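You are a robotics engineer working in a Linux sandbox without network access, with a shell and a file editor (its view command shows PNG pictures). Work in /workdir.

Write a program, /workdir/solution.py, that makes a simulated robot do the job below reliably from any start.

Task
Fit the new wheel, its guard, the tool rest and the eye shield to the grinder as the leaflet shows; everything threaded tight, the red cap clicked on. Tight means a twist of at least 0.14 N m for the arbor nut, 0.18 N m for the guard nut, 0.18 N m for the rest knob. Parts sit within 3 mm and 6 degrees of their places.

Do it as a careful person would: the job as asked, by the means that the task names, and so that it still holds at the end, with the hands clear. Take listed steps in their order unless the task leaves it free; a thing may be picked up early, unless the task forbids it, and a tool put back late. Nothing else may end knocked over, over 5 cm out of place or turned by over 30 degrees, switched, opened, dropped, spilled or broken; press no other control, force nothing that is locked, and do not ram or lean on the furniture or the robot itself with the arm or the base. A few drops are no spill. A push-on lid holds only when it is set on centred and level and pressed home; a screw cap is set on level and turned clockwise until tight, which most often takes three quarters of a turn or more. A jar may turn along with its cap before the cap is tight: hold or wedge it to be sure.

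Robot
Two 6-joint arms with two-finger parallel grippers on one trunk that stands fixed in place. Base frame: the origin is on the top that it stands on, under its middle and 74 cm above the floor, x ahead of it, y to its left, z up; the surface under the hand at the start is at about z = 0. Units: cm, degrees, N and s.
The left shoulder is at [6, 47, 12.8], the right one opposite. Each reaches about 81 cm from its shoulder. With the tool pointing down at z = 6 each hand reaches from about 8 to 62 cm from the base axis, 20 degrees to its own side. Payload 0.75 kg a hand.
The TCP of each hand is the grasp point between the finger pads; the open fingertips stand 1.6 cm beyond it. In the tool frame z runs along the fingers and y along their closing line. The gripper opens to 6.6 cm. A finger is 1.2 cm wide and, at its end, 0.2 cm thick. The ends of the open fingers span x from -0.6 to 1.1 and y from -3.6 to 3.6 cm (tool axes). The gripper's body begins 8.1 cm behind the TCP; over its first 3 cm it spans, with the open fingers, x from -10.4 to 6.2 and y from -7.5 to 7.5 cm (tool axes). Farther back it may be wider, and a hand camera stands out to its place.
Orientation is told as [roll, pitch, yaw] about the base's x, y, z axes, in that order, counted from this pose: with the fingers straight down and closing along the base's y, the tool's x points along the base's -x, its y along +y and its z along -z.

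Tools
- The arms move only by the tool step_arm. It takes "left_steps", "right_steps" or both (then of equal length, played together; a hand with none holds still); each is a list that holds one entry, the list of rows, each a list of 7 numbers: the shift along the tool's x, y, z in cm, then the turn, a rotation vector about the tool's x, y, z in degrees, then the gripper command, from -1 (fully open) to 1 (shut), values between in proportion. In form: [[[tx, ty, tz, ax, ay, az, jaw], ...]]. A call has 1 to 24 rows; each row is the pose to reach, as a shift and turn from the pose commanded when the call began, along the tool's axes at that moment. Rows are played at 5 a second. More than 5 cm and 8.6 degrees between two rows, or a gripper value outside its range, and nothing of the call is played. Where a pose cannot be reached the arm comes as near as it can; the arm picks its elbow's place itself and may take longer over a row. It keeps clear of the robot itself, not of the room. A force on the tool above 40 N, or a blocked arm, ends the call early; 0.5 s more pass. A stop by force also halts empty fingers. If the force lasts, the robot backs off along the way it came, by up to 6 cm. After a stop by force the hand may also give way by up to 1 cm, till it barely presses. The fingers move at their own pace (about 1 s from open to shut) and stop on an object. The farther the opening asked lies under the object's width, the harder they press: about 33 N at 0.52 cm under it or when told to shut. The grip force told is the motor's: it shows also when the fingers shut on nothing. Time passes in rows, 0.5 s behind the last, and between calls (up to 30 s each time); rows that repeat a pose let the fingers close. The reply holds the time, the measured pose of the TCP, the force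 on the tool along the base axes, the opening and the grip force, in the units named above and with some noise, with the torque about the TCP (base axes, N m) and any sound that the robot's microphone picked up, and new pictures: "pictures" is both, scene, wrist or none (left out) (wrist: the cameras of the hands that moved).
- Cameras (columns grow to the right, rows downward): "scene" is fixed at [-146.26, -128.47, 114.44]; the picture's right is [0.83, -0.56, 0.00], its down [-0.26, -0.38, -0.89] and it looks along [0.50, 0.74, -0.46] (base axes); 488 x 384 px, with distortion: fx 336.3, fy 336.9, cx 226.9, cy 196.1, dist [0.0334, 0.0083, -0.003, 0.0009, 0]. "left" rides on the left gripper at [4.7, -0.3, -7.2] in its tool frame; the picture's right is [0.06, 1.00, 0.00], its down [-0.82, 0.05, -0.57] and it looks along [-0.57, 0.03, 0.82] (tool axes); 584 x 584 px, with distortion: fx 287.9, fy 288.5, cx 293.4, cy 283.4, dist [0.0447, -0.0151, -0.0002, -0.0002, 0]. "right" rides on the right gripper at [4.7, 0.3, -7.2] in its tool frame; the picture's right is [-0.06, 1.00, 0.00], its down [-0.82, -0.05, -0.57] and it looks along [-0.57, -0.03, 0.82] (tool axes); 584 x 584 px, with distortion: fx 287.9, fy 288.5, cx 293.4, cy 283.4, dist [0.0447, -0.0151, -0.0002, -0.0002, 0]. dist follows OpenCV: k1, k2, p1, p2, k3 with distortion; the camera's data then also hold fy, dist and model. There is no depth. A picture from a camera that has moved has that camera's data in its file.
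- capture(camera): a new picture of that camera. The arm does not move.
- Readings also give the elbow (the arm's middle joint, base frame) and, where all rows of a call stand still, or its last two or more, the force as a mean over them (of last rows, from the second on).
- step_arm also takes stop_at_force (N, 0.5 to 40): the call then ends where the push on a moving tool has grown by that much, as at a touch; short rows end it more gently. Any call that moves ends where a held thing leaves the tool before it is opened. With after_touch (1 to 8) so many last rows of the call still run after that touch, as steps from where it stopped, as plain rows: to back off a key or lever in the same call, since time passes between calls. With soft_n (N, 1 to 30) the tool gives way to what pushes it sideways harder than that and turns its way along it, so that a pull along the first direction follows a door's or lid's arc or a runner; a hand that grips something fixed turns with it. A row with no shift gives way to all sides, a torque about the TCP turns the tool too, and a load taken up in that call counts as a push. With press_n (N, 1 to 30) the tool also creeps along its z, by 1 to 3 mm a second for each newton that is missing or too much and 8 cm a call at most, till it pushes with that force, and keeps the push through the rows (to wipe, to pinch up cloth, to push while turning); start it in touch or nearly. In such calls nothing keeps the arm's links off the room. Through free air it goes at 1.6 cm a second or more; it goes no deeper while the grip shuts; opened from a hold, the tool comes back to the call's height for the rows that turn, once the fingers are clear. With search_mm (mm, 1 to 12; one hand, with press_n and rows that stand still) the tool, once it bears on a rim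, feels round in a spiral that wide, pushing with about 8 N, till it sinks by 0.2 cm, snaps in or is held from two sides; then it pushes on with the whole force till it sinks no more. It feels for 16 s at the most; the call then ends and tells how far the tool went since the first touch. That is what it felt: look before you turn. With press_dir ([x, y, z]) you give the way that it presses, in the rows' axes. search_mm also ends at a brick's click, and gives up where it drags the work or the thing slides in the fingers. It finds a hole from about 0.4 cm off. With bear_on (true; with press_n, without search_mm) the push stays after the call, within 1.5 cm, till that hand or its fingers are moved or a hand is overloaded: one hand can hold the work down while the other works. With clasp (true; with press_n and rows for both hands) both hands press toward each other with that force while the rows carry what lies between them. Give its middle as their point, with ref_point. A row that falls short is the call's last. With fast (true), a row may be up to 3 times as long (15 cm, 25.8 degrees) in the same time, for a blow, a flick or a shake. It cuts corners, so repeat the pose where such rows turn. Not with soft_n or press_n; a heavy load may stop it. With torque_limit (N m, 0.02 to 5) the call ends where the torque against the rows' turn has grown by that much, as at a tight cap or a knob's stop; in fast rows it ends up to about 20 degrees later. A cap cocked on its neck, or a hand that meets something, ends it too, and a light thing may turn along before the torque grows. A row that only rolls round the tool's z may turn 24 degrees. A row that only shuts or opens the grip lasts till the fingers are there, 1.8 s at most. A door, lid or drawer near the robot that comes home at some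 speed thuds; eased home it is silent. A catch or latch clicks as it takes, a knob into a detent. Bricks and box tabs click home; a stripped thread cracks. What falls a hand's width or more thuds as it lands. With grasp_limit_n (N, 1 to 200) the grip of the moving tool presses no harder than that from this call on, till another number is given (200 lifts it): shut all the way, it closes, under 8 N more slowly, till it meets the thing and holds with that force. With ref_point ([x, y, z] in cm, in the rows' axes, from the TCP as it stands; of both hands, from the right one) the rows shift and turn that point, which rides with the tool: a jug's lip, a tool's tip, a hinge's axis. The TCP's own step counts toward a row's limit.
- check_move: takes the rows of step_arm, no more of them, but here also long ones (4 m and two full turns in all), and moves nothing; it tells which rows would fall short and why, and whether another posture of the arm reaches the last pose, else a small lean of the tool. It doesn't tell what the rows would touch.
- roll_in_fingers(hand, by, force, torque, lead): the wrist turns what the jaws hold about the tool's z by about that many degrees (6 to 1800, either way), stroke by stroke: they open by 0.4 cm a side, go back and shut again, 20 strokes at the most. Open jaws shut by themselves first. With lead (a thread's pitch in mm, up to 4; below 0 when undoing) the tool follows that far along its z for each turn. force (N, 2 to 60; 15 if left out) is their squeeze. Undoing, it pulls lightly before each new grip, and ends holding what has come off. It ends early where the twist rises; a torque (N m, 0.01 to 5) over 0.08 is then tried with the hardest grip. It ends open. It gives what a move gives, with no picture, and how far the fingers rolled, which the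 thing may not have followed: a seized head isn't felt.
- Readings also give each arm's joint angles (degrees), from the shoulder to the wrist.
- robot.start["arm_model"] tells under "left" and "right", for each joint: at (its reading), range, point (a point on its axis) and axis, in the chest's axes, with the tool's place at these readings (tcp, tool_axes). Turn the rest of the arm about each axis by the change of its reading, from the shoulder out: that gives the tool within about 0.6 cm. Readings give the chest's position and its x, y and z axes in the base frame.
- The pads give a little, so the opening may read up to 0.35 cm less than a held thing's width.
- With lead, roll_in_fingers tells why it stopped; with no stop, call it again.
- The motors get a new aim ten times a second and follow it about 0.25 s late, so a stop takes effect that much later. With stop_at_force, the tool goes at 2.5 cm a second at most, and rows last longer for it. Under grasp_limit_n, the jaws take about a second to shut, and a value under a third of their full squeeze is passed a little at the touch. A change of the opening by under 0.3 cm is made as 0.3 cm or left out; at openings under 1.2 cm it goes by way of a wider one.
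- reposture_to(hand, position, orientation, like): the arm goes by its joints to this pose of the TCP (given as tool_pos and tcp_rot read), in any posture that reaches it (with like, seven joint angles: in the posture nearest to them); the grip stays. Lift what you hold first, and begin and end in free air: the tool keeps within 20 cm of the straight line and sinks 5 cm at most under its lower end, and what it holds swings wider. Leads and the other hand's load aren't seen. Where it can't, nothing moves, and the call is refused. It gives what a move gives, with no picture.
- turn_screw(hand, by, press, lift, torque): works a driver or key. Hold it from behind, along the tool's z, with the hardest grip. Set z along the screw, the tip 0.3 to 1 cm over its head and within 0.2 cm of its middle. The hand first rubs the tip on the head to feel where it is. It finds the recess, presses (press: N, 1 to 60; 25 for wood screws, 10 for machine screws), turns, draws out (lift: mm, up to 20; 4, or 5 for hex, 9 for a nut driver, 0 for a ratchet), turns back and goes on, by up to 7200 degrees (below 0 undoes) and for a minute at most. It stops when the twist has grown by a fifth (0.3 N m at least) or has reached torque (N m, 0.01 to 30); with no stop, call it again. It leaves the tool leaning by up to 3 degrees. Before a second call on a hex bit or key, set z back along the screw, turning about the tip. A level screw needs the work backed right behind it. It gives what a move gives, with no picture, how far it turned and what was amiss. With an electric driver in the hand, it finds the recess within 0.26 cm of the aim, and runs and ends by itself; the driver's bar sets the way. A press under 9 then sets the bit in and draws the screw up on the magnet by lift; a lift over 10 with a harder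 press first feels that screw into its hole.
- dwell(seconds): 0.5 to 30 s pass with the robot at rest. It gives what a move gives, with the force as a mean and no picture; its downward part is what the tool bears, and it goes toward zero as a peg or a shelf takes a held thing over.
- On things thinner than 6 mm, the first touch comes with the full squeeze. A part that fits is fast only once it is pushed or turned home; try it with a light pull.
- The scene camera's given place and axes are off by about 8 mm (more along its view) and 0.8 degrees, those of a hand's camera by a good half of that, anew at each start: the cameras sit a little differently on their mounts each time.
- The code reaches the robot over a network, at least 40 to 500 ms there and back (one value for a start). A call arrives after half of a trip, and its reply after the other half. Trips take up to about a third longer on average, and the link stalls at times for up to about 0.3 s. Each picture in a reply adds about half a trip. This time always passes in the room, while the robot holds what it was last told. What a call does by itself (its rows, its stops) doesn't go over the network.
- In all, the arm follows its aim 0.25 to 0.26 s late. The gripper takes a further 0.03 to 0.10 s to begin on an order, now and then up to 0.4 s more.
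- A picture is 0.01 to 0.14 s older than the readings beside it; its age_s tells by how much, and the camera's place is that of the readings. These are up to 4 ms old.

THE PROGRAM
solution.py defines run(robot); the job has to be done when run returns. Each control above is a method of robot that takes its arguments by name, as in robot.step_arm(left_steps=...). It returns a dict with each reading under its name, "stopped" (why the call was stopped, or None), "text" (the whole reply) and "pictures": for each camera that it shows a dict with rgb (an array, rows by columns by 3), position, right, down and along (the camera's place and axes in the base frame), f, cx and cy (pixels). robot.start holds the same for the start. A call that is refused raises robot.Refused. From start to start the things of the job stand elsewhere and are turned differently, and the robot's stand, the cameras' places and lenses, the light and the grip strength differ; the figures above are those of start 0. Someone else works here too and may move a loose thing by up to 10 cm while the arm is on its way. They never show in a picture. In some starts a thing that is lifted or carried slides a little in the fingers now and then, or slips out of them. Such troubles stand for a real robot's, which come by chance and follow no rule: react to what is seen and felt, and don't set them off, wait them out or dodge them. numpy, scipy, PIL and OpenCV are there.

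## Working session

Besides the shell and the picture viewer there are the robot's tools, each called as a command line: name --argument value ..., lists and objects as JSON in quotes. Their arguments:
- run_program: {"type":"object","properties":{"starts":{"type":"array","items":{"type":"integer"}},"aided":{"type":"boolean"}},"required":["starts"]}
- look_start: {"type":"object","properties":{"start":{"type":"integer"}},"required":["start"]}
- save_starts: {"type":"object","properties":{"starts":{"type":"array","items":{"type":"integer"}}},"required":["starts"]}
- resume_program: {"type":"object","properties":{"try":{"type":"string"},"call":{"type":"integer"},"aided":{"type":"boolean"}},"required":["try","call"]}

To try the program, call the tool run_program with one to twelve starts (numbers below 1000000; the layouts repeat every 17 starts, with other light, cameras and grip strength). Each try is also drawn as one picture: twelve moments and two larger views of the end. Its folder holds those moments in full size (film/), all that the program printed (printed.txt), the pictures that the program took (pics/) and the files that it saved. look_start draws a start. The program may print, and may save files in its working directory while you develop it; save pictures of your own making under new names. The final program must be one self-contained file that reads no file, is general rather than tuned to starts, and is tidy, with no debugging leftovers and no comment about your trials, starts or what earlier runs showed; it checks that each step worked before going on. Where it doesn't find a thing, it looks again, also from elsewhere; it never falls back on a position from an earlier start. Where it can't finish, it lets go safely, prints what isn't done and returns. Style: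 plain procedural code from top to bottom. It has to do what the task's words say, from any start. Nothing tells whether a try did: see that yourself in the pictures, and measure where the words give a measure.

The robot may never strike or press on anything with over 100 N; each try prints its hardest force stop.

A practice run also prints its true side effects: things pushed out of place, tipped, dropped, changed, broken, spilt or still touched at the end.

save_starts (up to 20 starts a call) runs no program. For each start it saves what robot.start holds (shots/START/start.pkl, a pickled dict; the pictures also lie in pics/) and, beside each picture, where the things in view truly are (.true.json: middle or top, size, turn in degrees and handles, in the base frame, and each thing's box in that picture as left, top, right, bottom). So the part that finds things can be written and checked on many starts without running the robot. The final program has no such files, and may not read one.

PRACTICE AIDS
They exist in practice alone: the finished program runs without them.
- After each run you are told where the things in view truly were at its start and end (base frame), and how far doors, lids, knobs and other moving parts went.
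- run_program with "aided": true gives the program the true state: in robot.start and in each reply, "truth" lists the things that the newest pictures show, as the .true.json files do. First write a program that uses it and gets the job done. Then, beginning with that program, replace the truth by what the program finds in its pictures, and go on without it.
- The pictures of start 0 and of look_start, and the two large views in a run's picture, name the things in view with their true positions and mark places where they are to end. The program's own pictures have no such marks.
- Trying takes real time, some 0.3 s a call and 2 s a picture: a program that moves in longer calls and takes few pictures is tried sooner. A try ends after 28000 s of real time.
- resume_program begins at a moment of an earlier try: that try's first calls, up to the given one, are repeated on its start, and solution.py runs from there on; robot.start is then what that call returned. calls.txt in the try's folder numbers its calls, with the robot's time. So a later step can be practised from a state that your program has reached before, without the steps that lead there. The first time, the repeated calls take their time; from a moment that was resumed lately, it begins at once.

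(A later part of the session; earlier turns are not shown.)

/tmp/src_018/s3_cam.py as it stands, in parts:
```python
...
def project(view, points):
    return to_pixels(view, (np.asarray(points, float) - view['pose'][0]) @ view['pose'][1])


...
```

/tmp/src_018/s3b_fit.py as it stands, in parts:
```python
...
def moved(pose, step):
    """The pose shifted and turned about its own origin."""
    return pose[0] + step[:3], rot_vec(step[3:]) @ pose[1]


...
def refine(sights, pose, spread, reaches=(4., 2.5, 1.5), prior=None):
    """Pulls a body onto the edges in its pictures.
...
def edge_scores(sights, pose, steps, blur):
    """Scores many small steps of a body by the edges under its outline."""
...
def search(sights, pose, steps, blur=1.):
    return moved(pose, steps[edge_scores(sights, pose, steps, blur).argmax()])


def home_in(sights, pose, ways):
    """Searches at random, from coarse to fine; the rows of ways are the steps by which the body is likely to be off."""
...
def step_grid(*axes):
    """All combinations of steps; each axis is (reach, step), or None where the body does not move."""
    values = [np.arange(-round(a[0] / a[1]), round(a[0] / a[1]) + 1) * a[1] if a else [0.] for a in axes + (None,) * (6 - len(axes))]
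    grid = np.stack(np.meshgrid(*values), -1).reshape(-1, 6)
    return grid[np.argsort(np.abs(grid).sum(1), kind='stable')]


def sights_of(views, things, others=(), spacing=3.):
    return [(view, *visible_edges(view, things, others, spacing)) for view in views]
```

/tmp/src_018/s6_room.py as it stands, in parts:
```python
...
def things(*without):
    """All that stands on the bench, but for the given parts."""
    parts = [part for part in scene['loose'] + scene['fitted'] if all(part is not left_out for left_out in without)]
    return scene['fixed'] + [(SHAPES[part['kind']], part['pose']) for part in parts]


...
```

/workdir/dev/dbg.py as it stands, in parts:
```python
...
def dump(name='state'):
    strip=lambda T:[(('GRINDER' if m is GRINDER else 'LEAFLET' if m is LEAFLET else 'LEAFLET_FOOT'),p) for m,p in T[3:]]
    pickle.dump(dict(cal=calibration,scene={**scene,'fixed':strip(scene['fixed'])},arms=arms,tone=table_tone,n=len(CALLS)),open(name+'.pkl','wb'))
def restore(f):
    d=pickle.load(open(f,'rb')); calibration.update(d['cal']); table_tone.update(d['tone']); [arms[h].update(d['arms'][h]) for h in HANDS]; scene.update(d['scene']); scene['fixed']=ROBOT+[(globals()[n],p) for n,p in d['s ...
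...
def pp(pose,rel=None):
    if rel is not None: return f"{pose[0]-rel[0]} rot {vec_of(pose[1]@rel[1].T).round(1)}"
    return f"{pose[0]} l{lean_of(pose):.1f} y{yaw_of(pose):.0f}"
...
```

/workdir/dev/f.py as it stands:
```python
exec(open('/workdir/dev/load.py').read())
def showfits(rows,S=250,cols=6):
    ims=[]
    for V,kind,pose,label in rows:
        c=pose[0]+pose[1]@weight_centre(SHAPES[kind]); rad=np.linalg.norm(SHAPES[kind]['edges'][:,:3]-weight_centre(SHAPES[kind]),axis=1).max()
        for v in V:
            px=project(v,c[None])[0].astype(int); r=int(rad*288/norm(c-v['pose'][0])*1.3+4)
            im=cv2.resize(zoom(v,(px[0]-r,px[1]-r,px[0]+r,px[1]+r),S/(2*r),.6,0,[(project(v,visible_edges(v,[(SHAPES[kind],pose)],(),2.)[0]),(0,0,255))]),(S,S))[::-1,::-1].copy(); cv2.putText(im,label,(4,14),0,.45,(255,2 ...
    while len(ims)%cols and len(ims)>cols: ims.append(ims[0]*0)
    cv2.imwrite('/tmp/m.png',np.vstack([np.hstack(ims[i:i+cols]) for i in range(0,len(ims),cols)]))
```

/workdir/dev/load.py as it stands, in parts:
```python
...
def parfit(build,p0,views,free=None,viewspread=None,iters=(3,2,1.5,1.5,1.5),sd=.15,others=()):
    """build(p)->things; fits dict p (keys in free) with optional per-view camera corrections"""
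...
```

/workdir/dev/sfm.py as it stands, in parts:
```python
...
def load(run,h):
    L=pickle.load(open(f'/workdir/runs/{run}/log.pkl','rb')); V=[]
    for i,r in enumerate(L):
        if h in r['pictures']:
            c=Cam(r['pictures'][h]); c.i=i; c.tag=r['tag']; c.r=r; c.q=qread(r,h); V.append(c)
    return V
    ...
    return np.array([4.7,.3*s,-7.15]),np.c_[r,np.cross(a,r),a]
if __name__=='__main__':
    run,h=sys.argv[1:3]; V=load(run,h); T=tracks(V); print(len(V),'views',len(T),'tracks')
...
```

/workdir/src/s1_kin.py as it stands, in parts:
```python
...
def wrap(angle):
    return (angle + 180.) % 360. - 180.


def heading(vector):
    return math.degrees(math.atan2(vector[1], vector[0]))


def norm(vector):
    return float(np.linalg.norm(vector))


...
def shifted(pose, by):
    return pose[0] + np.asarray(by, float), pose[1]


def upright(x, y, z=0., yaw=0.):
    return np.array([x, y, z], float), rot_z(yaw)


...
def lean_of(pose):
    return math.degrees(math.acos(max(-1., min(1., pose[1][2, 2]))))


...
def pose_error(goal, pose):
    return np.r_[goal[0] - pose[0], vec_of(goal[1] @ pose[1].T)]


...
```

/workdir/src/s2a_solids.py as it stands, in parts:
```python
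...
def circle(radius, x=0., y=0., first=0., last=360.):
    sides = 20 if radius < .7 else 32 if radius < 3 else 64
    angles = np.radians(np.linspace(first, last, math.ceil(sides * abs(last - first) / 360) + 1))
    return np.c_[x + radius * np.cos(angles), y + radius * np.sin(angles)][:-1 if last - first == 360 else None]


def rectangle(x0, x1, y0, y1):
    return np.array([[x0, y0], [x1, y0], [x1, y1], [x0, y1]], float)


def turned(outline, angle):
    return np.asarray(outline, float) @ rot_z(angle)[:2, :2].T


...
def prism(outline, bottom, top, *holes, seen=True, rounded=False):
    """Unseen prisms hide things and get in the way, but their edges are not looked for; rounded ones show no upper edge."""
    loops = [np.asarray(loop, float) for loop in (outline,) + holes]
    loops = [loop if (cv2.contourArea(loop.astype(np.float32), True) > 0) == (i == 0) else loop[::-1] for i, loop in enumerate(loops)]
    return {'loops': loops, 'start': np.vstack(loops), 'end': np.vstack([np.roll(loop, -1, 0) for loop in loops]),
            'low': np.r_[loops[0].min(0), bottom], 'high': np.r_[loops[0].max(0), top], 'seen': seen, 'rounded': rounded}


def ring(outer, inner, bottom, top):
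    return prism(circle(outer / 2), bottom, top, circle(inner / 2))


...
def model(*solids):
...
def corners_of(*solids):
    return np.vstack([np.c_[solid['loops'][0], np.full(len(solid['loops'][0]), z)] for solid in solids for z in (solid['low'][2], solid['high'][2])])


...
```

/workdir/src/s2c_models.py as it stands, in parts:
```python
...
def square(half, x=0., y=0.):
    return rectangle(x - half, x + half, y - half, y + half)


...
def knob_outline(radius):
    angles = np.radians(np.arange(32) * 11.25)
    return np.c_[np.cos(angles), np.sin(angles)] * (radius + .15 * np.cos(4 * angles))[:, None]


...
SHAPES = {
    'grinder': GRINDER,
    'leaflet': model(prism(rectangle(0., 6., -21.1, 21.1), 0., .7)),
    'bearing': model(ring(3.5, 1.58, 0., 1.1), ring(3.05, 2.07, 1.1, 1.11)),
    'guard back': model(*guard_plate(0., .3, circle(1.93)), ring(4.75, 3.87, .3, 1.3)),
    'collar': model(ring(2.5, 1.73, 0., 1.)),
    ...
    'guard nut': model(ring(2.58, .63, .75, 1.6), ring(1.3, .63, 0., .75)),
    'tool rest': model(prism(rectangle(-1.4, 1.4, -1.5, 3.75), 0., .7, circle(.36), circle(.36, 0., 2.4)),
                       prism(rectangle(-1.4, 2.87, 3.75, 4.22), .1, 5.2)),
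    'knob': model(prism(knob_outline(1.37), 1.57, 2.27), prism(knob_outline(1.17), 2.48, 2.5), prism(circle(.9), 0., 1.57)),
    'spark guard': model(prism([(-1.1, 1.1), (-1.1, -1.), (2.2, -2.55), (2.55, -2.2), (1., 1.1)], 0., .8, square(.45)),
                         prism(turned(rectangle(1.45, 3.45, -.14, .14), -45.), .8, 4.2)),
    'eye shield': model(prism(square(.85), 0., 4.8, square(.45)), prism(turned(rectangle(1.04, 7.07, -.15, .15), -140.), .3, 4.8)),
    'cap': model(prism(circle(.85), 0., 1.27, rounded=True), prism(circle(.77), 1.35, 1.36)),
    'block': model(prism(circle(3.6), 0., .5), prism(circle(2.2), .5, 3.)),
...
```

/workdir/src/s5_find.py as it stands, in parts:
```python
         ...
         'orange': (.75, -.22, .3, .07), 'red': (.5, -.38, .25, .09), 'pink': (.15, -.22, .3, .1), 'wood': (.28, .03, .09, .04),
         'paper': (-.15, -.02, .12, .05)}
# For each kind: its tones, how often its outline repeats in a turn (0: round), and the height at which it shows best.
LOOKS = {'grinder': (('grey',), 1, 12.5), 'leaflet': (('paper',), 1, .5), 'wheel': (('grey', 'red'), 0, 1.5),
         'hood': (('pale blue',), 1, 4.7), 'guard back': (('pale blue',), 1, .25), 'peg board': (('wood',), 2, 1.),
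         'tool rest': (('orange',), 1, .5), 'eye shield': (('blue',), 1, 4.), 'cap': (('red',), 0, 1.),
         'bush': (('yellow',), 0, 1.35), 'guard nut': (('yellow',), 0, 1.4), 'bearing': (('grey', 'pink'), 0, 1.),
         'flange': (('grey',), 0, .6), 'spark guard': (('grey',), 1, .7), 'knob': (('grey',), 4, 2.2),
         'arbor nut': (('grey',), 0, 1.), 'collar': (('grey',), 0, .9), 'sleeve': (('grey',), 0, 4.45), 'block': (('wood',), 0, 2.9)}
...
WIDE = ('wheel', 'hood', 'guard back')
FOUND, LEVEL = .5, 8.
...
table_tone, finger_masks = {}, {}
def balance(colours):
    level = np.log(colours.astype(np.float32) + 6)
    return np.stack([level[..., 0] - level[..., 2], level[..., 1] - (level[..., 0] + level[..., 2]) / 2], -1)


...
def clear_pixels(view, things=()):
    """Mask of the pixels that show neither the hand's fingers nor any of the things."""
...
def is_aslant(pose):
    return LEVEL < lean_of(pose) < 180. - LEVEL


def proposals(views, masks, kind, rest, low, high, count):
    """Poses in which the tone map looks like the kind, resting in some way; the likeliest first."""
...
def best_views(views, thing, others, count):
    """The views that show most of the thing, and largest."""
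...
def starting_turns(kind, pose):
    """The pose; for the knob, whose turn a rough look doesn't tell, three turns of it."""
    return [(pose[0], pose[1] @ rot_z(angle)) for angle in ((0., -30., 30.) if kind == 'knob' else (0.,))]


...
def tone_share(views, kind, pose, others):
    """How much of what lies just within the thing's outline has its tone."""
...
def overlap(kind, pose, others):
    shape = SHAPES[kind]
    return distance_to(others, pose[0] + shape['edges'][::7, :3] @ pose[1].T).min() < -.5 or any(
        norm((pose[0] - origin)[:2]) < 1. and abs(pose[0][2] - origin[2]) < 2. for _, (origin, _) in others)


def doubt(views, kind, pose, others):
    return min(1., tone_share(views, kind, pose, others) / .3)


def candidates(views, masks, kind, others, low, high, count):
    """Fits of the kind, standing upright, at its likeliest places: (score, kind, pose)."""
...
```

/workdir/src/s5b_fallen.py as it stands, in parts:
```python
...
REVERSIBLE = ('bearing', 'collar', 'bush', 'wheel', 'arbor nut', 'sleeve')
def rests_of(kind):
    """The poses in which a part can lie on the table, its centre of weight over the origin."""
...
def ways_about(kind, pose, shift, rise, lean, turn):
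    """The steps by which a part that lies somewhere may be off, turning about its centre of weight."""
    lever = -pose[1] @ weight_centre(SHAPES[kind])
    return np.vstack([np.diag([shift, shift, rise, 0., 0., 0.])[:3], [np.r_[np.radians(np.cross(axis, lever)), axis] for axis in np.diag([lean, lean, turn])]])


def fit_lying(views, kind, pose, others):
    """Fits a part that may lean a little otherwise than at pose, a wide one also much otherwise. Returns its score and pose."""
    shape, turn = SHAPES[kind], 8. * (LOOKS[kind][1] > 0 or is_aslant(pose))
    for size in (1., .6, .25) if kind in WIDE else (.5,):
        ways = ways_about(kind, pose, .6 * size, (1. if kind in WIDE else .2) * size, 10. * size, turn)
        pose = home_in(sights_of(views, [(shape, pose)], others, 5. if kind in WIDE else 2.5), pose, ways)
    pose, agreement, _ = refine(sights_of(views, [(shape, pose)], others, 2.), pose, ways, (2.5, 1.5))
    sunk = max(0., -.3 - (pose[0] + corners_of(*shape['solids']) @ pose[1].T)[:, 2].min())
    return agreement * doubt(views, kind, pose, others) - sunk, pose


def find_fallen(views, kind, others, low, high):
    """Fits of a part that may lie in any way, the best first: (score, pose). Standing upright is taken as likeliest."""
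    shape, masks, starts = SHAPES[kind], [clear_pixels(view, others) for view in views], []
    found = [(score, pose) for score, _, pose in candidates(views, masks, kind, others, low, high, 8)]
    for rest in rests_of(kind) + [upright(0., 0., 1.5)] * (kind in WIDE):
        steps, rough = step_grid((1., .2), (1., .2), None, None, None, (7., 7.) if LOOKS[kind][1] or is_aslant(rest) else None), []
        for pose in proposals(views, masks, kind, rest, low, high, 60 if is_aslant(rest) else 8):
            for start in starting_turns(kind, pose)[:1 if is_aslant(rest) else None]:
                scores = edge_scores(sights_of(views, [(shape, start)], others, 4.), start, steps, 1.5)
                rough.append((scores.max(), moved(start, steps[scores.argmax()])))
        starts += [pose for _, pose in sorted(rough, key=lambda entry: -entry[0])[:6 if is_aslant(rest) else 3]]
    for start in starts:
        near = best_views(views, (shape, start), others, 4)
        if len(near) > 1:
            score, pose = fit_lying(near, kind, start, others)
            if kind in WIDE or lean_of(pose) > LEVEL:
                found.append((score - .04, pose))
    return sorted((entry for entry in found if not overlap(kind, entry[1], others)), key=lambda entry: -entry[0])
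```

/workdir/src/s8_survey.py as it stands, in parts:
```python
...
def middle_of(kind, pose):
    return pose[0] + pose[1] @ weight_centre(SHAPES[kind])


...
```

View /tmp/m.png

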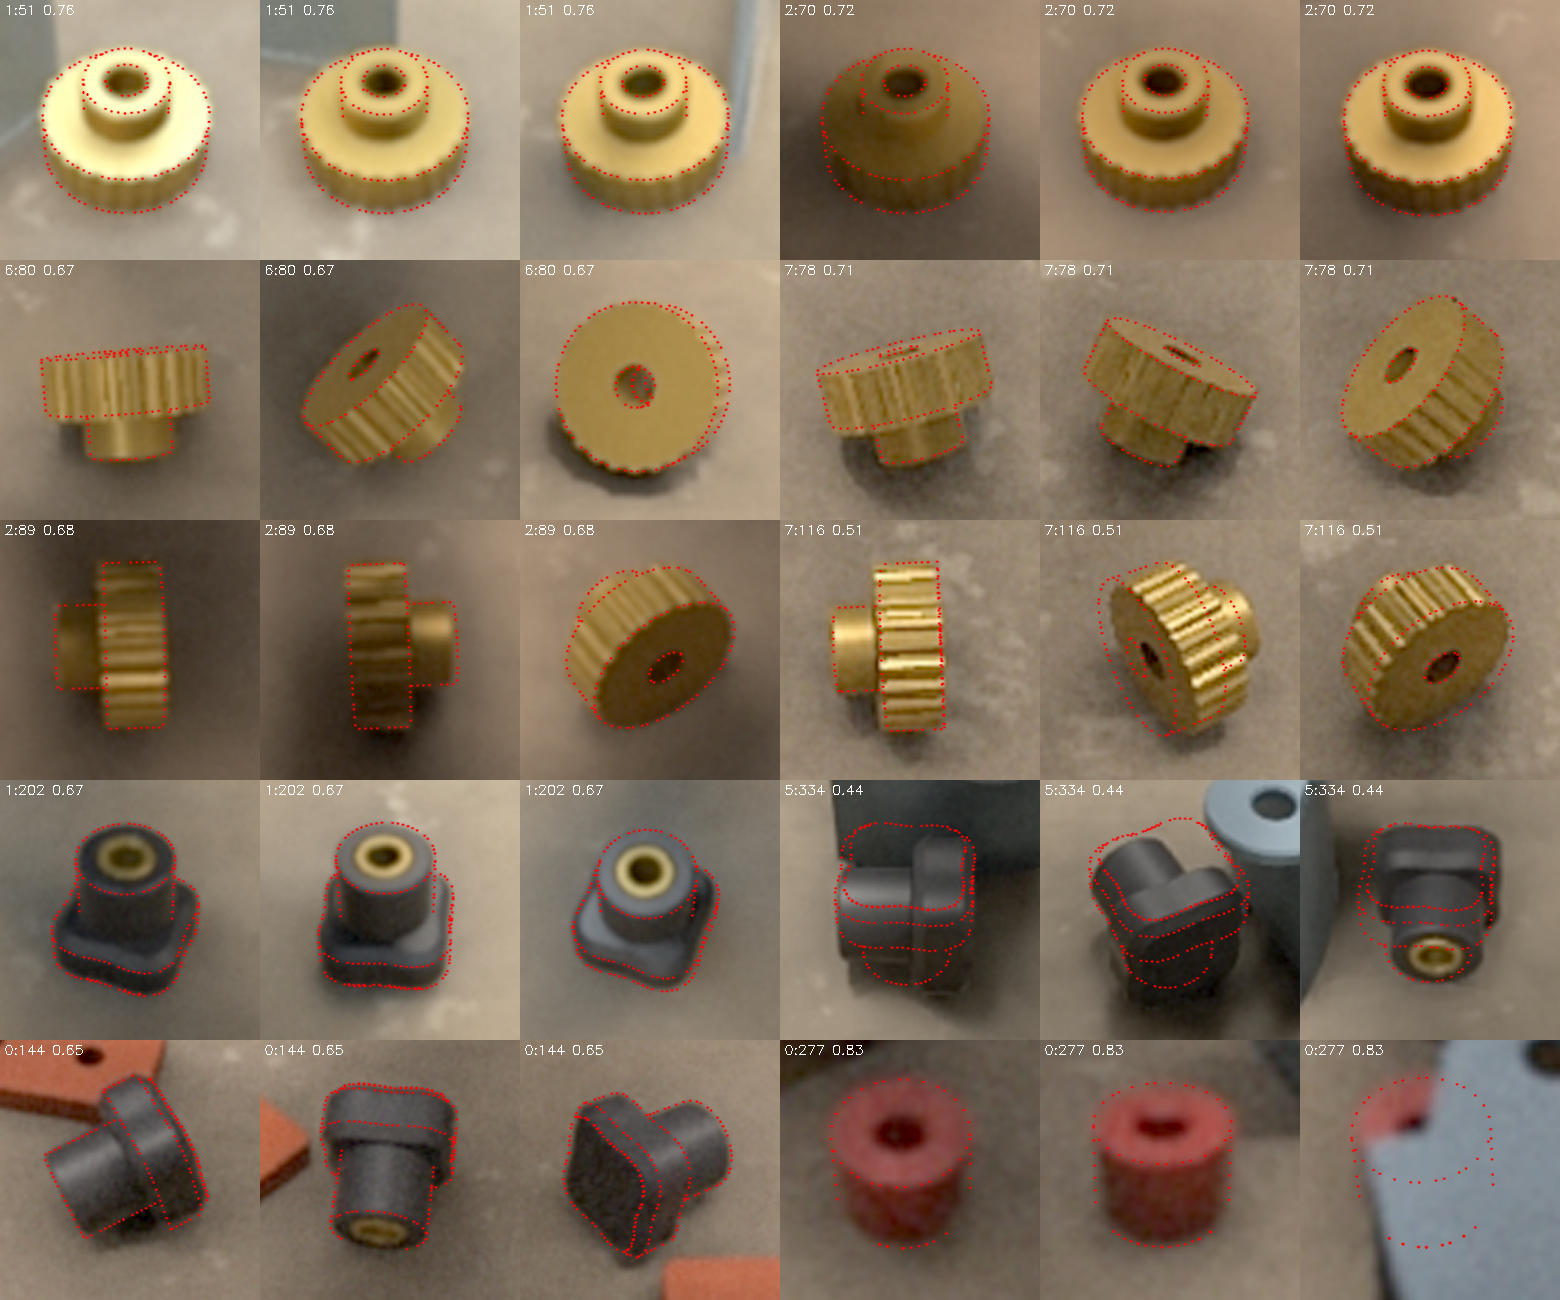

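```bash
cd /workdir; python3 - <<'E'
import re
p='src/s2c_models.py'; s=open(p).read()
s=s.replace("prism(knob_outline(1.17), 2.48, 2.5), prism(circle(.9), 0., 1.57)),","prism(knob_outline(1.17), 2.48, 2.5), ring(1.8, .62, 0., 1.57), ring(1.06, .62, -.01, 0.)),")
s=s.replace("prism(circle(.85), 0., 1.27, rounded=True)","prism(circle(.85), 0., 1.27, circle(.3), rounded=True)")
open(p,'w').write(s)
p='src/s5_find.py'; s=open(p).read()
s=s.replace("""'paper': (-.15, -.02, .12, .05)}""","""'deep yellow': (1.35, .56, .35, .13), 'paper': (-.15, -.02, .12, .05)}""")
s=s.replace("'bush': (('yellow',), 0, 1.35)","'bush': (('yellow', 'deep yellow'), 0, 1.35)")
open(p,'w').write(s)
p='src/s5b_fallen.py'; s=open(p).read()
i=s.index('def fit_lying'); 
s=s[:i]+'''def fit_lying(views, kind, pose, others):
    """Fits a part that may lean a little otherwise than at pose, a wide one also much otherwise. Returns its pose and how well its edges agree."""
    shape, turn = SHAPES[kind], 8. * (LOOKS[kind][1] > 0 or is_aslant(pose))
    for size in (1., .6, .25) if kind in WIDE else (.5,):
        ways = ways_about(kind, pose, .6 * size, (1. if kind in WIDE else .2) * size, 10. * size, turn)
        pose = home_in(sights_of(views, [(shape, pose)], others, 5. if kind in WIDE else 2.5), pose, ways)
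    return refine(sights_of(views, [(shape, pose)], others, 2.), pose, ways, (2.5, 1.5))[:2]


def fit_finely(views, kind, pose, others):
    """Fits a part once more, allowing each camera to stand a little off its place. Returns its score and pose."""
    shape, views, free = SHAPES[kind], [dict(view) for view in views], 1. * (lean_of(pose) > 0)
    ways = ways_about(kind, pose, .1, .1 * free, 3. * free, 4. * (LOOKS[kind][1] > 0 or is_aslant(pose)))
    for reach in (.3, .1):
        for view in views:
            sights, across = sights_of([view], [(shape, pose)], others, 2.), np.linalg.svd([pose[0] - view['pose'][0]])[2][1:]
            steps = np.c_[step_grid((reach, .05), (reach, .05))[:, :2] @ across, np.zeros((round(40 * reach + 1) ** 2, 3))]
            view['pose'] = shifted(view['pose'], pose[0] - search(sights, pose, steps)[0])
        pose, agreement, _ = refine(sights_of(views, [(shape, pose)], others, 2.), pose, ways, (2., 1.5))
    sunk = max(0., -.3 - (pose[0] + corners_of(*shape['solids']) @ pose[1].T)[:, 2].min())
    return agreement * doubt(views, kind, pose, others) - sunk - .03 * free, pose


def find_fallen(views, kind, others, low, high):
    """Fits of a part that may lie in any way, the best first: (score, pose). Standing upright is taken as likeliest."""
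    shape, masks, starts, found = SHAPES[kind], [clear_pixels(view, others) for view in views], [], []
    fits = [pose for _, _, pose in sorted(candidates(views, masks, kind, others, low, high, 8), key=lambda entry: -entry[0])[:4]]
    for rest in rests_of(kind) + [upright(0., 0., 1.5)] * (kind in WIDE):
        steps, rough = step_grid((1., .2), (1., .2), None, None, None, (7., 7.) if LOOKS[kind][1] or is_aslant(rest) else None), []
        for pose in proposals(views, masks, kind, rest, low, high, 60 if is_aslant(rest) else 8):
            for start in starting_turns(kind, pose)[:1 if is_aslant(rest) else None]:
                scores = edge_scores(sights_of(views, [(shape, start)], others, 4.), start, steps, 1.5)
                rough.append((scores.max(), moved(start, steps[scores.argmax()])))
        starts += [pose for _, pose in sorted(rough, key=lambda entry: -entry[0])[:6 if is_aslant(rest) else 3]]
    for start in starts:
        near = best_views(views, (shape, start), others, 4)
        pose = fit_lying(near, kind, start, others)[0] if len(near) > 1 else upright(0., 0.)
        fits += [pose] * int(lean_of(pose) > (0. if kind in WIDE else LEVEL))
    for rank, pose in enumerate(fits):
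        near = best_views(views, (shape, pose), others, 4)
        if near and not overlap(kind, pose, others) and all(norm(pose_error(pose, before) / (.2, .2, .2, 4., 4., 4.)) > 1 for before in fits[:rank]):
            score, pose = fit_finely(near, kind, pose, others)
            found.append((score * (1 - .15 * (len(near) < min(2, len(views)))), pose))
    return sorted(found, key=lambda entry: -entry[0])
'''
open(p,'w').write(s)
E
cat > dev/ev.py <<'E'
exec(open('/workdir/dev/f.py').read())
from multiprocessing import Pool
IDX=pickle.load(open('/tmp/idx.pkl','rb'))
def one(i):
    d=pickle.load(open(i['f'],'rb')); restore(i['f'].replace('search','scene')); r=6. if i['close'] else 18.; t0=time.process_time(); finger_masks.clear()
    F=find_fallen(d['views'],d['kind'],things(),d['spot'][:2]-r,d['spot'][:2]+r)
    return F,time.process_time()-t0,(d['found'][0] if d['found'] else None)
def right(i,pose):
    t=i['t']; k=i['kind']; l=lean_of(pose); tt=t['tilt']
    if k in REVERSIBLE: l=min(l,180-l); tt=min(tt,180-tt)
    ok=abs(l-tt)<10 and norm(middle_of(k,pose)[:2]-t['centre'][:2])<(3 if k in('eye shield','tool rest','spark guard')+WIDE else 1.8)
    if k=='eye shield' and 80<tt<100: ok=ok and abs(wrap(heading(pose[1]@(0,-1,0))-t['yaw']))<20 and abs(-pose[1][2,1]-0)<2
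    return ok
if __name__=='__main__':
    mode=sys.argv[1]; sel=[i for i in IDX if i['t'] and (mode=='all' or i['close']==(mode=='close') or i['kind'] in WIDE) and (len(sys.argv)<3 or i['kind'] in sys.argv[2:] or f"{i['s']}:{i['n']}" in sys.argv[2:])]
    R=Pool(2).map(one,sel,1); pickle.dump(list(zip(sel,R)),open('/tmp/ev.pkl','wb'))
    for k in sorted({i['kind'] for i in sel}):
        good=[];bad=[]
        for i,(F,t,old) in zip(sel,R):
            if i['kind']!=k: continue
            A=[f for f in F if right(i,f[1])]; B=[f for f in F if not right(i,f[1])]
            a=A[0][0] if A else 0; b=B[0][0] if B else 0
            if a>b: good.append((a,a-b))
            else: bad.append(f"{i['s']}:{i['n']} t{i['t']['tilt']} {a:.2f}<{b:.2f} l{lean_of(B[0][1]) if B else -1:.0f}")
        g=np.array(good+[(1,1)]); print(k,len(good),'low',np.sort(g[:,0])[:3],'margin',np.sort(g[:,1])[:4],'cpu %.1f'%np.mean([r[1] for i,r in zip(sel,R) if i['kind']==k]),bad)
E
export OMP_NUM_THREADS=1 OPENBLAS_NUM_THREADS=1; time python3 dev/ev.py close
```

```text
Still running in the background as job /tmp/bash_jobs.1000/22480f1ca075 (pid 8307).
```

```bash
cat /tmp/bash_jobs.1000/22480f1ca075/std*
```

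```text
real	14m25.417s
user	28m2.392s
sys	0m2.969s
arbor nut 6 low [0.55 0.57 0.58] margin [0.17 0.18 0.21 0.28] cpu 2.3 []
bearing 5 low [0.63 0.68 0.72] margin [0.33 0.35 0.35 0.36] cpu 2.2 ['9:371 t99 0.00<0.35 l90']
bush 4 low [0.64 0.67 0.71] margin [0.26 0.28 0.38 0.4 ] cpu 1.8 []
cap 6 low [0.33 0.38 0.49] margin [0.07 0.09 0.1  0.14] cpu 2.8 ['4:274 t90 0.29<0.31 l123']
collar 6 low [0.64 0.66 0.66] margin [0.24 0.27 0.29 0.3 ] cpu 2.0 []
eye shield 34 low [0.44 0.48 0.49] margin [0.02 0.03 0.08 0.11] cpu 10.3 ['2:246 t180 0.59<0.66 l0', '7:352 t90 0.49<0.49 l90', '7:369 t90 0.52<0.55 l90', '9:111 t0 0.00<0.19 l179']
flange 6 low [0.7  0.74 0.74] margin [0.05 0.05 0.05 0.08] cpu 3.0 []
guard back 3 low [0.77 0.79 0.8 ] margin [0.36 0.59 0.9  1.  ] cpu 13.6 ['2:160 t12 0.00<0.80 l0', '3:315 t14 0.00<0.77 l0']
guard nut 25 low [0.67 0.67 0.68] margin [0.12 0.14 0.16 0.17] cpu 3.3 ['9:75 t0 0.00<0.76 l44', '9:92 t0 0.00<0.83 l0']
knob 30 low [0.58 0.63 0.63] margin [0.14 0.2  0.21 0.21] cpu 7.9 ['5:334 t90 0.00<0.39 l0']
sleeve 22 low [0.5  0.51 0.54] margin [0.05 0.27 0.28 0.29] cpu 2.7 []
spark guard 28 low [0.53 0.54 0.56] margin [0.26 0.27 0.27 0.27] cpu 15.8 ['9:245 t92 0.25<0.30 l115']
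tool rest 16 low [0.57 0.59 0.64] margin [0.23 0.35 0.35 0.36] cpu 16.5 []
wheel 5 low [0.69 0.7  0.72] margin [0.39 0.4  0.43 0.7 ] cpu 3.5 ['6:163 t17 0.00<0.30 l0']
```

```bash
cd /workdir; cat > /tmp/sh2.py <<'E'
exec(open('/workdir/dev/ev.py').read().split("if __name__")[0])
EV={f"{i['s']}:{i['n']}":(i,r) for i,r in pickle.load(open('/tmp/ev.pkl','rb'))}
rows=[]
for a in sys.argv[2:]:
    a,*m=a.split('/'); i,(F,_,_)=EV[a]; d=pickle.load(open(i['f'],'rb')); restore(i['f'].replace('search','scene')); sc,pose=F[int(m[0]) if m else 0]
    V=[dict(v) for v in d['views']]; shape=SHAPES[d['kind']]
    for view in V:
        sights, across = sights_of([view], [(shape, pose)], things(), 2.), np.linalg.svd([pose[0] - view['pose'][0]])[2][1:]
        steps = np.c_[step_grid((.3, .05), (.3, .05))[:, :2] @ across, np.zeros((169, 3))]
        view['pose'] = shifted(view['pose'], pose[0] - search(sights, pose, steps)[0])
    print(a,i['t'],[(round(s,2),pp(p)) for s,p in F[:3]])
    rows.append(((V+V+V)[:3],d['kind'],pose,a+' %.2f l%.0f'%(sc,lean_of(pose))))
showfits(rows,int(sys.argv[1]))
E
python3 /tmp/sh2.py 320 2:246 2:246/1 7:369 7:369/1 6:163 4:274 0:297 9:245
```

```text
2:246 {'name': 'eye shield', 'centre': [58.1, 34.7, 2.4], 'size': [5.6, 6.5, 4.8], 'yaw': -66.0, 'tilt': 180, 'foot_top_z': [0.0, 4.8]} [(0.66, '[54.88 35.39 -0.  ] l0.0 y123'), (0.59, '[54.73 35.53  4.73] l178.1 y-156'), (0.47, '[54.82 35.43 -0.  ] l0.0 y-157')]
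2:246 {'name': 'eye shield', 'centre': [58.1, 34.7, 2.4], 'size': [5.6, 6.5, 4.8], 'yaw': -66.0, 'tilt': 180, 'foot_top_z': [0.0, 4.8]} [(0.66, '[54.88 35.39 -0.  ] l0.0 y123'), (0.59, '[54.73 35.53  4.73] l178.1 y-156'), (0.47, '[54.82 35.43 -0.  ] l0.0 y-157')]
7:369 {'name': 'eye shield', 'centre': [24.6, 25.6, 1.1], 'size': [5.6, 6.5, 4.8], 'yaw': 88.0, 'tilt': 90, 'foot_top_z': [-3.1, 5.4]} [(0.55, '[21.28 22.83  1.01] l90.4 y89'), (0.52, '[21.28 22.89  1.54] l93.2 y-89'), (0.51, '[21.29 23.06  1.5 ] l93.0 y-89')]
7:369 {'name': 'eye shield', 'centre': [24.6, 25.6, 1.1], 'size': [5.6, 6.5, 4.8], 'yaw': 88.0, 'tilt': 90, 'foot_top_z': [-3.1, 5.4]} [(0.55, '[21.28 22.83  1.01] l90.4 y89'), (0.52, '[21.28 22.89  1.54] l93.2 y-89'), (0.51, '[21.29 23.06  1.5 ] l93.0 y-89')]
6:163 {'name': 'new grinding wheel', 'centre': [27.8, 42.7, 2.5], 'size': [12.5, 12.5, 1.6], 'yaw': -101.0, 'tilt': 17, 'foot_top_z': [-0.7, 5.7]} [(0.3, '[27.54 42.71  3.  ] l0.0 y0')]
4:274 {'name': 'post cap', 'centre': [12.0, 13.3, 0.8], 'size': [1.7, 1.7, 1.4], 'yaw': -152.0, 'tilt': 90, 'foot_top_z': [-0.2, 1.9]} [(0.31, '[12.14 13.38  1.22] l122.5 y-29'), (0.29, '[12.24 13.05  1.22] l174.8 y0'), (0.29, '[12.5  12.54  0.64] l91.6 y-151')]
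0:297 {'name': 'post cap', 'centre': [24.5, -32.3, 0.8], 'size': [1.7, 1.7, 1.4], 'yaw': 30.0, 'tilt': 90, 'foot_top_z': [-0.2, 1.9]} [(0.33, '[ 24.09 -32.78   0.78] l93.3 y-147'), (0.26, '[ 23.72 -32.16   1.32] l175.3 y-0'), (0.21, '[ 23.41 -31.68   0.65] l82.0 y20')]
9:245 {'name': 'spark guard', 'centre': [11.2, -34.9, 1.0], 'size': [3.6, 3.6, 4.2], 'yaw': -155.0, 'tilt': 92, 'foot_top_z': [-1.5, 3.5]} [(0.3, '[  9.67 -32.62   1.16] l115.1 y-107'), (0.26, '[ 10.5  -33.64   1.89] l134.7 y146'), (0.26, '[ 10.31 -33.65   1.74] l135.3 y149')]
```

View /tmp/m.png

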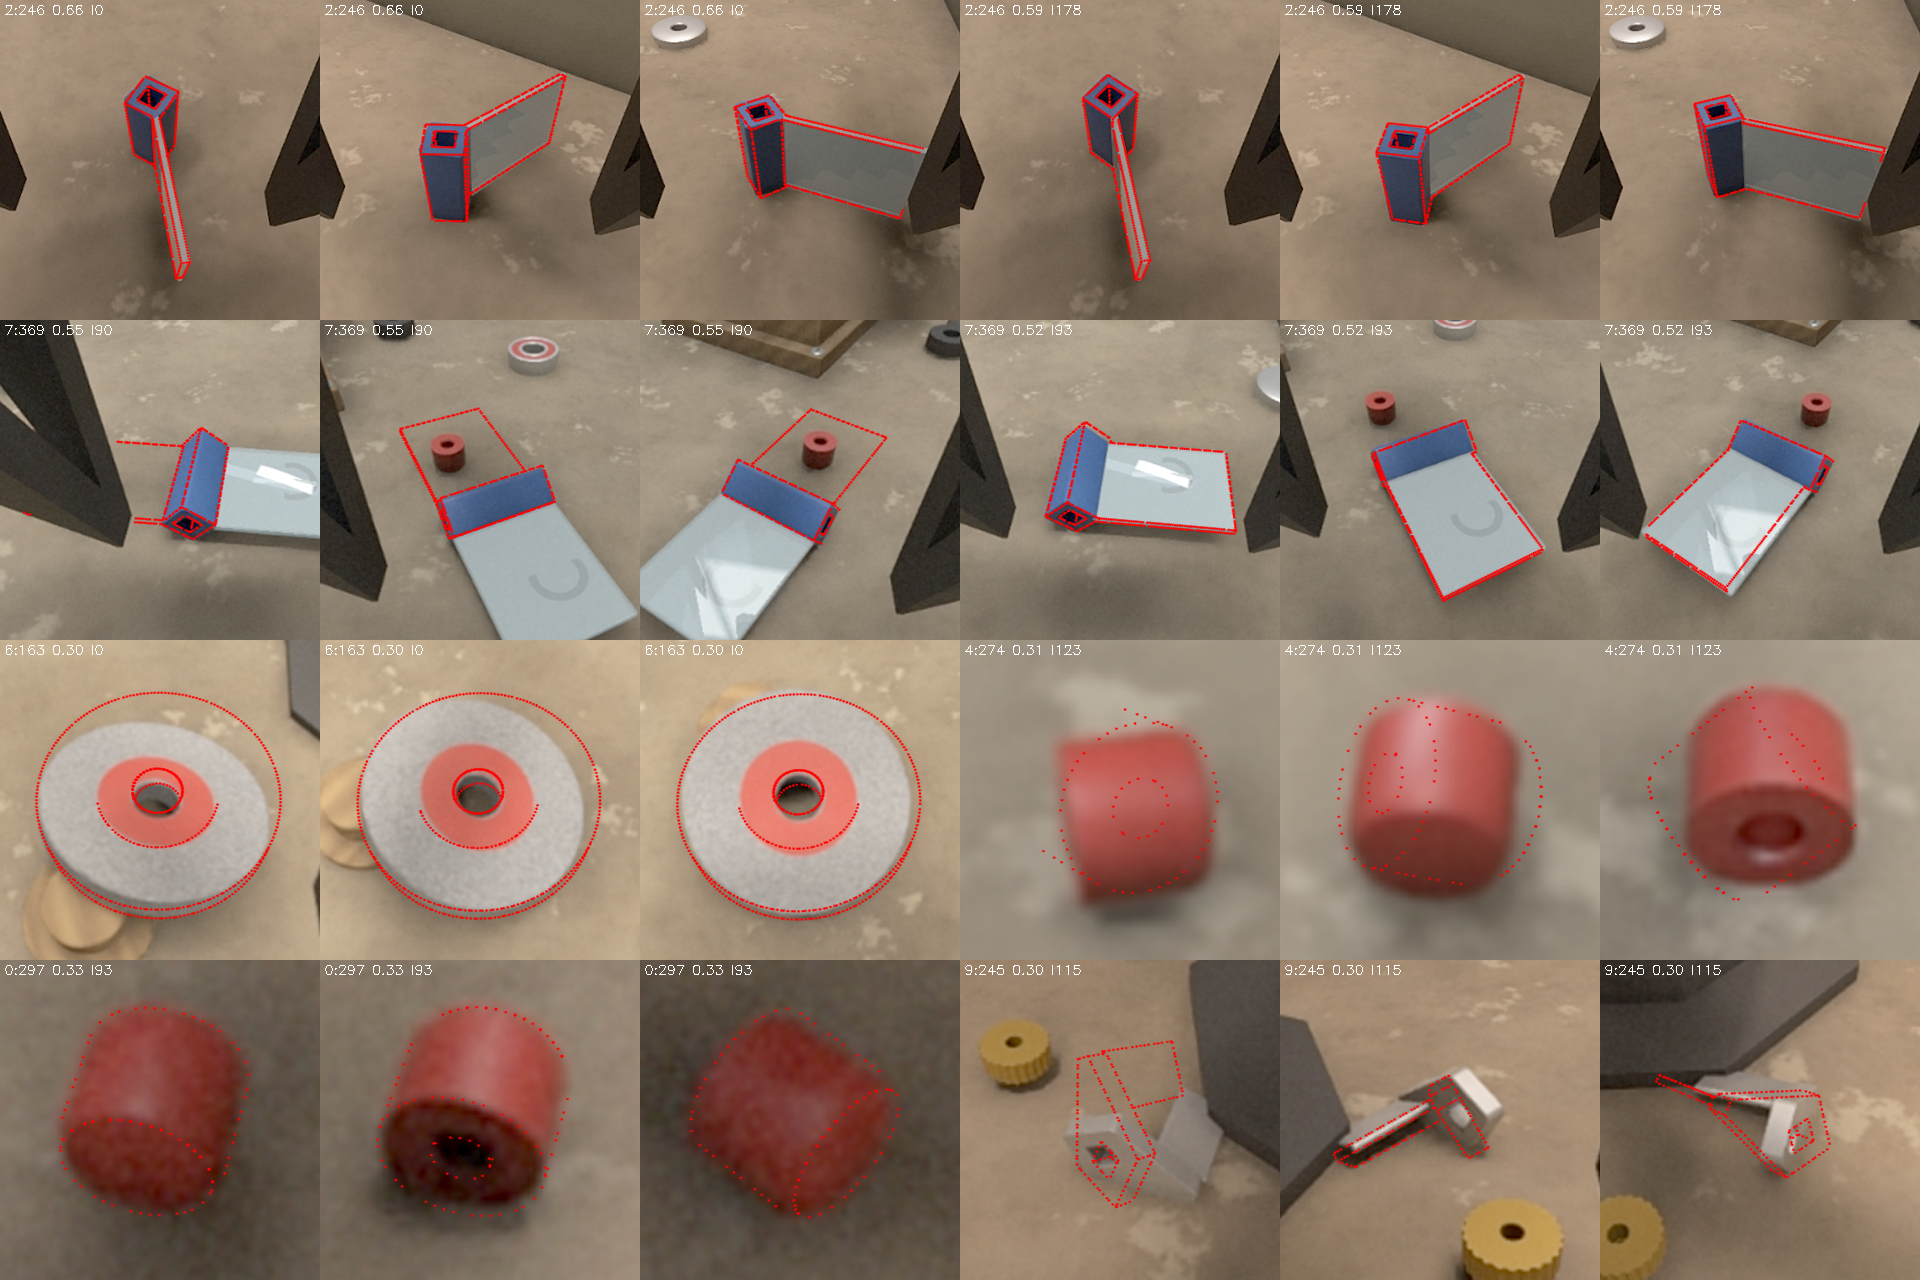

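```bash
cd /workdir; cat > /tmp/a3.py <<'E'
exec(open('/workdir/dev/ev.py').read().split("if __name__")[0])
EV={f"{i['s']}:{i['n']}":(i,r) for i,r in pickle.load(open('/tmp/ev.pkl','rb'))}
def build(p,pose):
    m=model(prism(square(p['h']), 0., p['top'], square(p['hole'])), prism(turned(rectangle(1.04, p['r'], p['o']-p['t'], p['o']+p['t']), p['a_pane']), p['z0'], p['z1']))
    return [(m,moved(pose,np.array([p['x'],p['y'],p['z'],p['a_x'],p['a_y'],p['a_z']])))]
for a,(i,(F,_,_)) in EV.items():
    if i['kind']!='eye shield' or i['t']['tilt'] not in (0,180,90): continue
    A=[f for f in F if right(i,f[1])]
    if not A: continue
    d=pickle.load(open(i['f'],'rb')); restore(i['f'].replace('search','scene')); pose=A[0][1]
    print(a,i['t']['tilt'],i['t']['foot_top_z'],'%.2f'%A[0][0],end=' ')
    P=dict(h=.85,top=4.8,hole=.45,r=7.07,t=.15,o=0,a_pane=-140,z0=.3,z1=4.79,x=0,y=0,z=0,a_x=0,a_y=0,a_z=0)
    import io,contextlib; b=io.StringIO()
    with contextlib.redirect_stdout(b): p=parfit(lambda p:build(p,pose),P,[dict(v) for v in d['views']],['h','r','a_pane','z0','z1','x','y','z','a_x','a_y','a_z'],[.15,.15,.15,.3,.3,.3],others=things(),sd=.2)
    print(b.getvalue().split('\n')[-2].split(' x=')[0])
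for a in ['0:297','4:274','3:170']:
    i,(F,_,_)=EV[a]; d=pickle.load(open(i['f'],'rb')); restore(i['f'].replace('search','scene')); pose=[f for f in F if right(i,f[1])][0][1]
    c=middle_of('cap',pose); print(a,tone_share(d['views'],'cap',pose,things()),end=' ')
    for v in d['views']:
        p=project(v,c[None])[0].astype(int); r=int(.6*288/norm(c-v['pose'][0])); w=v['rgb'][p[1]-r:p[1]+r,p[0]-r:p[0]+r].reshape(-1,3); o=balance(w)-table_tone[v['hand']]
        print(np.percentile(o,[10,50,90],axis=0).T.ravel(),end=' | ')
    print()
E
timeout 500 python3 /tmp/a3.py
```

```text
0:314 90 [-3.6, 5.0] 0.53 agree 0.735 h=0.85 r=7.16 a_pane=-136.71 z0=0.01 z1=4.78
0:354 0 [0.0, 4.8] 0.74 agree 0.737 h=0.87 r=7.16 a_pane=-139.14 z0=0.36 z1=4.82
1:146 90 [-3.3, 4.9] 0.44 agree 0.667 h=0.85 r=7.23 a_pane=-136.23 z0=-0.04 z1=4.80
10:172 90 [-3.6, 5.0] 0.53 agree 0.673 h=0.85 r=7.24(?0.04) a_pane=-137.87 z0=-0.01 z1=4.81
11:82 90 [-3.3, 4.9] 0.64 agree 0.782 h=0.88 r=7.28(?0.05) a_pane=-141.02 z0=-0.00 z1=4.83
11:101 90 [-3.3, 4.9] 0.64 agree 0.771 h=0.88 r=7.28(?0.06) a_pane=-141.02 z0=-0.01 z1=4.82
11:123 90 [-3.3, 4.9] 0.52 agree 0.722 h=0.84 r=7.14 a_pane=-143.08 z0=0.01 z1=4.77
11:143 0 [0.0, 4.8] 0.67 agree 0.742 h=0.88 r=7.24 a_pane=-139.57 z0=0.34 z1=4.80
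2:246 180 [0.0, 4.8] 0.59 agree 0.784 h=0.88 r=7.24(?0.04) a_pane=-140.08 z0=0.03 z1=4.81
2:268 90 [-3.6, 5.0] 0.59 agree 0.786 h=0.86 r=7.28 a_pane=-142.29 z0=-0.02 z1=4.79
2:291 0 [0.0, 4.8] 0.79 agree 0.797 h=0.87 r=7.22(?0.05) a_pane=-139.51 z0=0.35 z1=4.80
3:188 0 [0.0, 4.8] 0.69 agree 0.714 h=0.86 r=7.21 a_pane=-142.23 z0=0.02 z1=4.79
4:292 90 [-3.6, 5.0] 0.48 agree 0.583 h=0.85 r=7.11 a_pane=-134.32 z0=0.03 z1=4.83
4:318 0 [0.0, 4.8] 0.72 agree 0.731 h=0.87 r=7.22 a_pane=-138.60 z0=0.35 z1=4.80
4:345 90 [-3.6, 5.0] 0.49 agree 0.738 h=0.89 r=7.21(?0.04) a_pane=-137.58 z0=-0.01 z1=4.78
5:141 90 [-3.6, 5.0] 0.53 agree 0.8 h=0.90 r=7.18 a_pane=-134.41 z0=0.01 z1=4.81
5:162 90 [-3.6, 5.0] 0.53 agree 0.547 h=0.85 r=7.16 a_pane=-142.25 z0=0.08 z1=4.82
5:183 0 [0.0, 4.8] 0.73 agree 0.745 h=0.87 r=7.23 a_pane=-138.47 z0=0.35 z1=4.79
5:202 90 [-3.3, 4.9] 0.58 agree 0.756 h=0.88 r=7.24 a_pane=-140.92 z0=-0.01 z1=4.81
5:223 0 [0.0, 4.8] 0.70 agree 0.784 h=0.88 r=7.27 a_pane=-139.71 z0=0.35 z1=4.79
6:198 90 [-3.6, 5.0] 0.51 agree 0.692 h=0.89 r=7.06 a_pane=-136.41 z0=0.00 z1=4.78
6:217 90 [-3.6, 5.0] 0.54 agree 0.687 h=0.86 r=7.26 a_pane=-140.96 z0=-0.01 z1=4.78
6:239 90 [-3.6, 5.0] 0.53 agree 0.692 h=0.87 r=7.23 a_pane=-140.29 z0=0.04 z1=4.78
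6:262 90 [-3.6, 5.0] 0.54 agree 0.55 h=0.86 r=7.38 a_pane=-140.05 z0=0.15 z1=4.81
6:282 90 [-3.6, 5.0] 0.54 agree 0.615 h=0.85 r=7.17 a_pane=-136.51 z0=0.04 z1=4.79
6:306 90 [-3.6, 5.0] 0.52 agree 0.705 h=0.88 r=7.07 a_pane=-136.84 z0=0.02 z1=4.78
7:313 90 [-3.6, 5.0] 0.54 agree 0.653 h=0.85 r=7.07 a_pane=-142.98 z0=0.00 z1=4.84
7:334 0 [0.0, 4.8] 0.74 agree 0.73 h=0.87 r=6.91 a_pane=-138.66 z0=0.37 z1=4.80
7:352 90 [-3.1, 5.4] 0.49 agree 0.688 h=0.86 r=7.28 a_pane=-141.61 z0=0.00 z1=4.81
7:369 90 [-3.1, 5.4] 0.52 agree 0.712 h=0.84 r=7.24 a_pane=-142.52 z0=-0.00 z1=4.80
7:388 90 [-3.1, 5.4] 0.54 agree 0.709 h=0.84 r=7.25 a_pane=-142.79 z0=-0.01 z1=4.80
7:404 90 [-3.1, 5.4] 0.53 agree 0.72 h=0.87 r=7.25 a_pane=-136.00 z0=-0.06 z1=4.79
8:216 90 [-3.6, 5.0] 0.57 agree 0.717 h=0.85 r=7.19 a_pane=-142.59 z0=0.03 z1=4.80
8:239 0 [0.0, 4.8] 0.75 agree 0.764 h=0.87 r=7.20 a_pane=-139.32 z0=0.48 z1=4.80
8:258 90 [-3.3, 4.9] 0.55 agree 0.756 h=0.89 r=7.27 a_pane=-141.47 z0=-0.04 z1=4.81
8:279 0 [0.0, 4.8] 0.76 agree 0.77 h=0.87 r=7.24 a_pane=-141.54 z0=0.33 z1=4.77
0:297 0.16341818869113922 [ 0.64  1.05  1.29 -0.59 -0.51 -0.43] | [ 0.39  0.83  1.21 -0.56 -0.44 -0.27] | [ 0.64  0.95  1.23 -0.6  -0.5  -0.4 ] | 
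4:274 0.14581181108951569 [ 0.58  0.86  1.   -0.54 -0.49 -0.33] | [ 0.46  0.93  1.03 -0.54 -0.47 -0.38] | [ 0.64  0.91  1.19 -0.59 -0.49 -0.42] | 
3:170 0.13395041227340698 [ 0.72  0.98  1.29 -0.62 -0.52 -0.4 ] | [ 0.45  0.72  1.04 -0.56 -0.47 -0.38] | [ 0.46  0.93  1.19 -0.57 -0.45 -0.37] | 
```

```bash
cd /workdir; python3 - <<'E'
p='src/s2c_models.py'; s=open(p).read()
s=s.replace("prism(turned(rectangle(1.04, 7.07, -.15, .15), -140.), .3, 4.8))","prism(turned(rectangle(1.04, 7.22, -.15, .15), -140.), 0., 4.8))")
open(p,'w').write(s)
p='src/s5_find.py'; s=open(p).read()
s=s.replace("""'deep yellow': (1.35, .56, .35, .13),""","""'deep yellow': (1.35, .56, .35, .13), 'deep red': (.95, -.5, .3, .09),""")
s=s.replace("'cap': (('red',), 0, 1.)","'cap': (('red', 'deep red'), 0, 1.)")
open(p,'w').write(s)
E
grep -a -B3 'passed its limit\|blocked' runs/019_start*/out.txt | cut -c10-200 | sed 's/stopped in row/row/; s/the force on the tool passed its limit.*/FORCE/; s/out.txt//; s/  */ /g' | grep -v ' close ' | cut -c1-150 | head -70
```

```text
start0/-314 ===== eye shield 5.4 left -15(41)>65 [30.61 42.42 1.27] l89.8 y175 to [40.65 34.04 0.66] l10.0 y40
start0/:319 ! step_arm row 4 (left hand): FORCE

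start11/-82 ===== eye shield 3.1 left -33(-33)>55 [ 2.04 13.49 1.62] l92.1 y102 to [13.75 17.15 0.11] l5.0 y-70
start11/:87 ! step_arm row 5 (left hand): FORCE
start11/-87 near [0.46 0.14 0.54] F [ 0. -2.2 -0.5] T [-0.06 0.14 -0.01] w 3.45 g 0.0
start11/-88 near [ 0.42 -0.01 0.57] F [ 7.1 25.7 27.5] T [ 0.83 -0.17 -0.27] w 3.57 g 2.0
start11/-89 near [ 0.39 -0.23 0.58] F [ 7.1 24.6 25.5] T [ 0.66 -0.17 -0.14] w 3.54 g 1.1
start11/:90 ! step_arm row 1 (left hand): FORCE

start6/-217 ===== eye shield 9.1 left -19(-41)>-60 [12.53 24.63 1.21] l90.9 y72 to [14.78 25.15 4.03] l50.0 y0
start6/:222 ! step_arm row 4 (left hand): FORCE

start6/-282 ===== eye shield 13.3 left 33(42)>75 [13.3 25.41 1.24] l91.7 y74 to [45.35 38.93 4.03] l50.0 y80
start6/:288 ! step_arm row 4 (left hand): FORCE

start7/-352 ===== eye shield 9.6 left -5(-40)>-60 [25.77 24.04 1.14] l89.6 y88 to [26.78 23.48 2.92] l35.0 y-140
start7/:357 ! step_arm row 8 (left hand): FORCE
start7/-357 near [ 0.57 -0.25 1.5 ] F [-0.7 1. 7.1] T [ 0.16 -0.09 0.04] w 3.38 g 0.0
start7/:358 ! step_arm row 8 (left hand): FORCE
start7/-358 near [ 0.64 -0.4 1.49] F [-1.9 2.7 7. ] T [ 0.19 -0.06 0.04] w 3.38 g 0.0
start7/:359 ! step_arm row 9 (left hand): FORCE

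start7/-369 ===== eye shield 8.6 left 10(40)>75 [26.04 22.74 1.12] l89.8 y88 to [26.97 23.64 2.06] l25.0 y-140
start7/:375 ! step_arm row 8 (left hand): FORCE
start7/-375 near [ 0.64 -0.35 1.5 ] F [0.2 0.2 7.1] T [ 0.18 -0.12 0.08] w 3.44 g 0.0
start7/:376 ! step_arm row 9 (left hand): FORCE
start7/-376 near [ 0.68 -0.42 1.48] F [-1.5 2.4 8.1] T [ 0.16 -0.13 0.09] w 3.44 g 0.0
start7/:377 ! step_arm row 9 (left hand): FORCE

start7/-427 ! step_arm {'right hand out of reach, approached as far as the arm can': "row 8 (row 8: the arm would meet the robot's body; short by 0.8 
start7/:430 ! step_arm row 8 (right hand): FORCE

start7/-432 ! step_arm {'right hand out of reach, approached as far as the arm can': "row 2 (row 2: the arm would meet the robot's body; short by 0.3 
start7/-433 ! step_arm {'right hand out of reach, approached as far as the arm can': "row 2 (row 2: the arm would meet the robot's body; short by 0.2 
start7/-433 near [-5.43 3.09 1.06] F [ 3.3 5.2 -1.5] T [-0.1 0.13 -0.04] w 4.48 g 0.2
start7/:434 ! step_arm row 6 (right hand): FORCE

start7/-471 ! step_arm {'right hand out of reach, approached as far as the arm can': "row 8 (row 8: the arm would meet the robot's body; short by 1.1 
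start7/-474 near [-5.17 3.54 2.41] F [ 3.4 4.1 -1.3] T [-0.13 0.07 0.05] w 4.45 g 0.1
start7/:475 ! step_arm row 8 (right hand): FORCE

start8/-258 ===== eye shield 3.1 left -36(-33)>50 [22.62 34.86 1.18] l90.5 y138 to [27.61 37.09 0.11] l5.0 y-10
start8/:263 ! step_arm row 4 (left hand): FORCE
```

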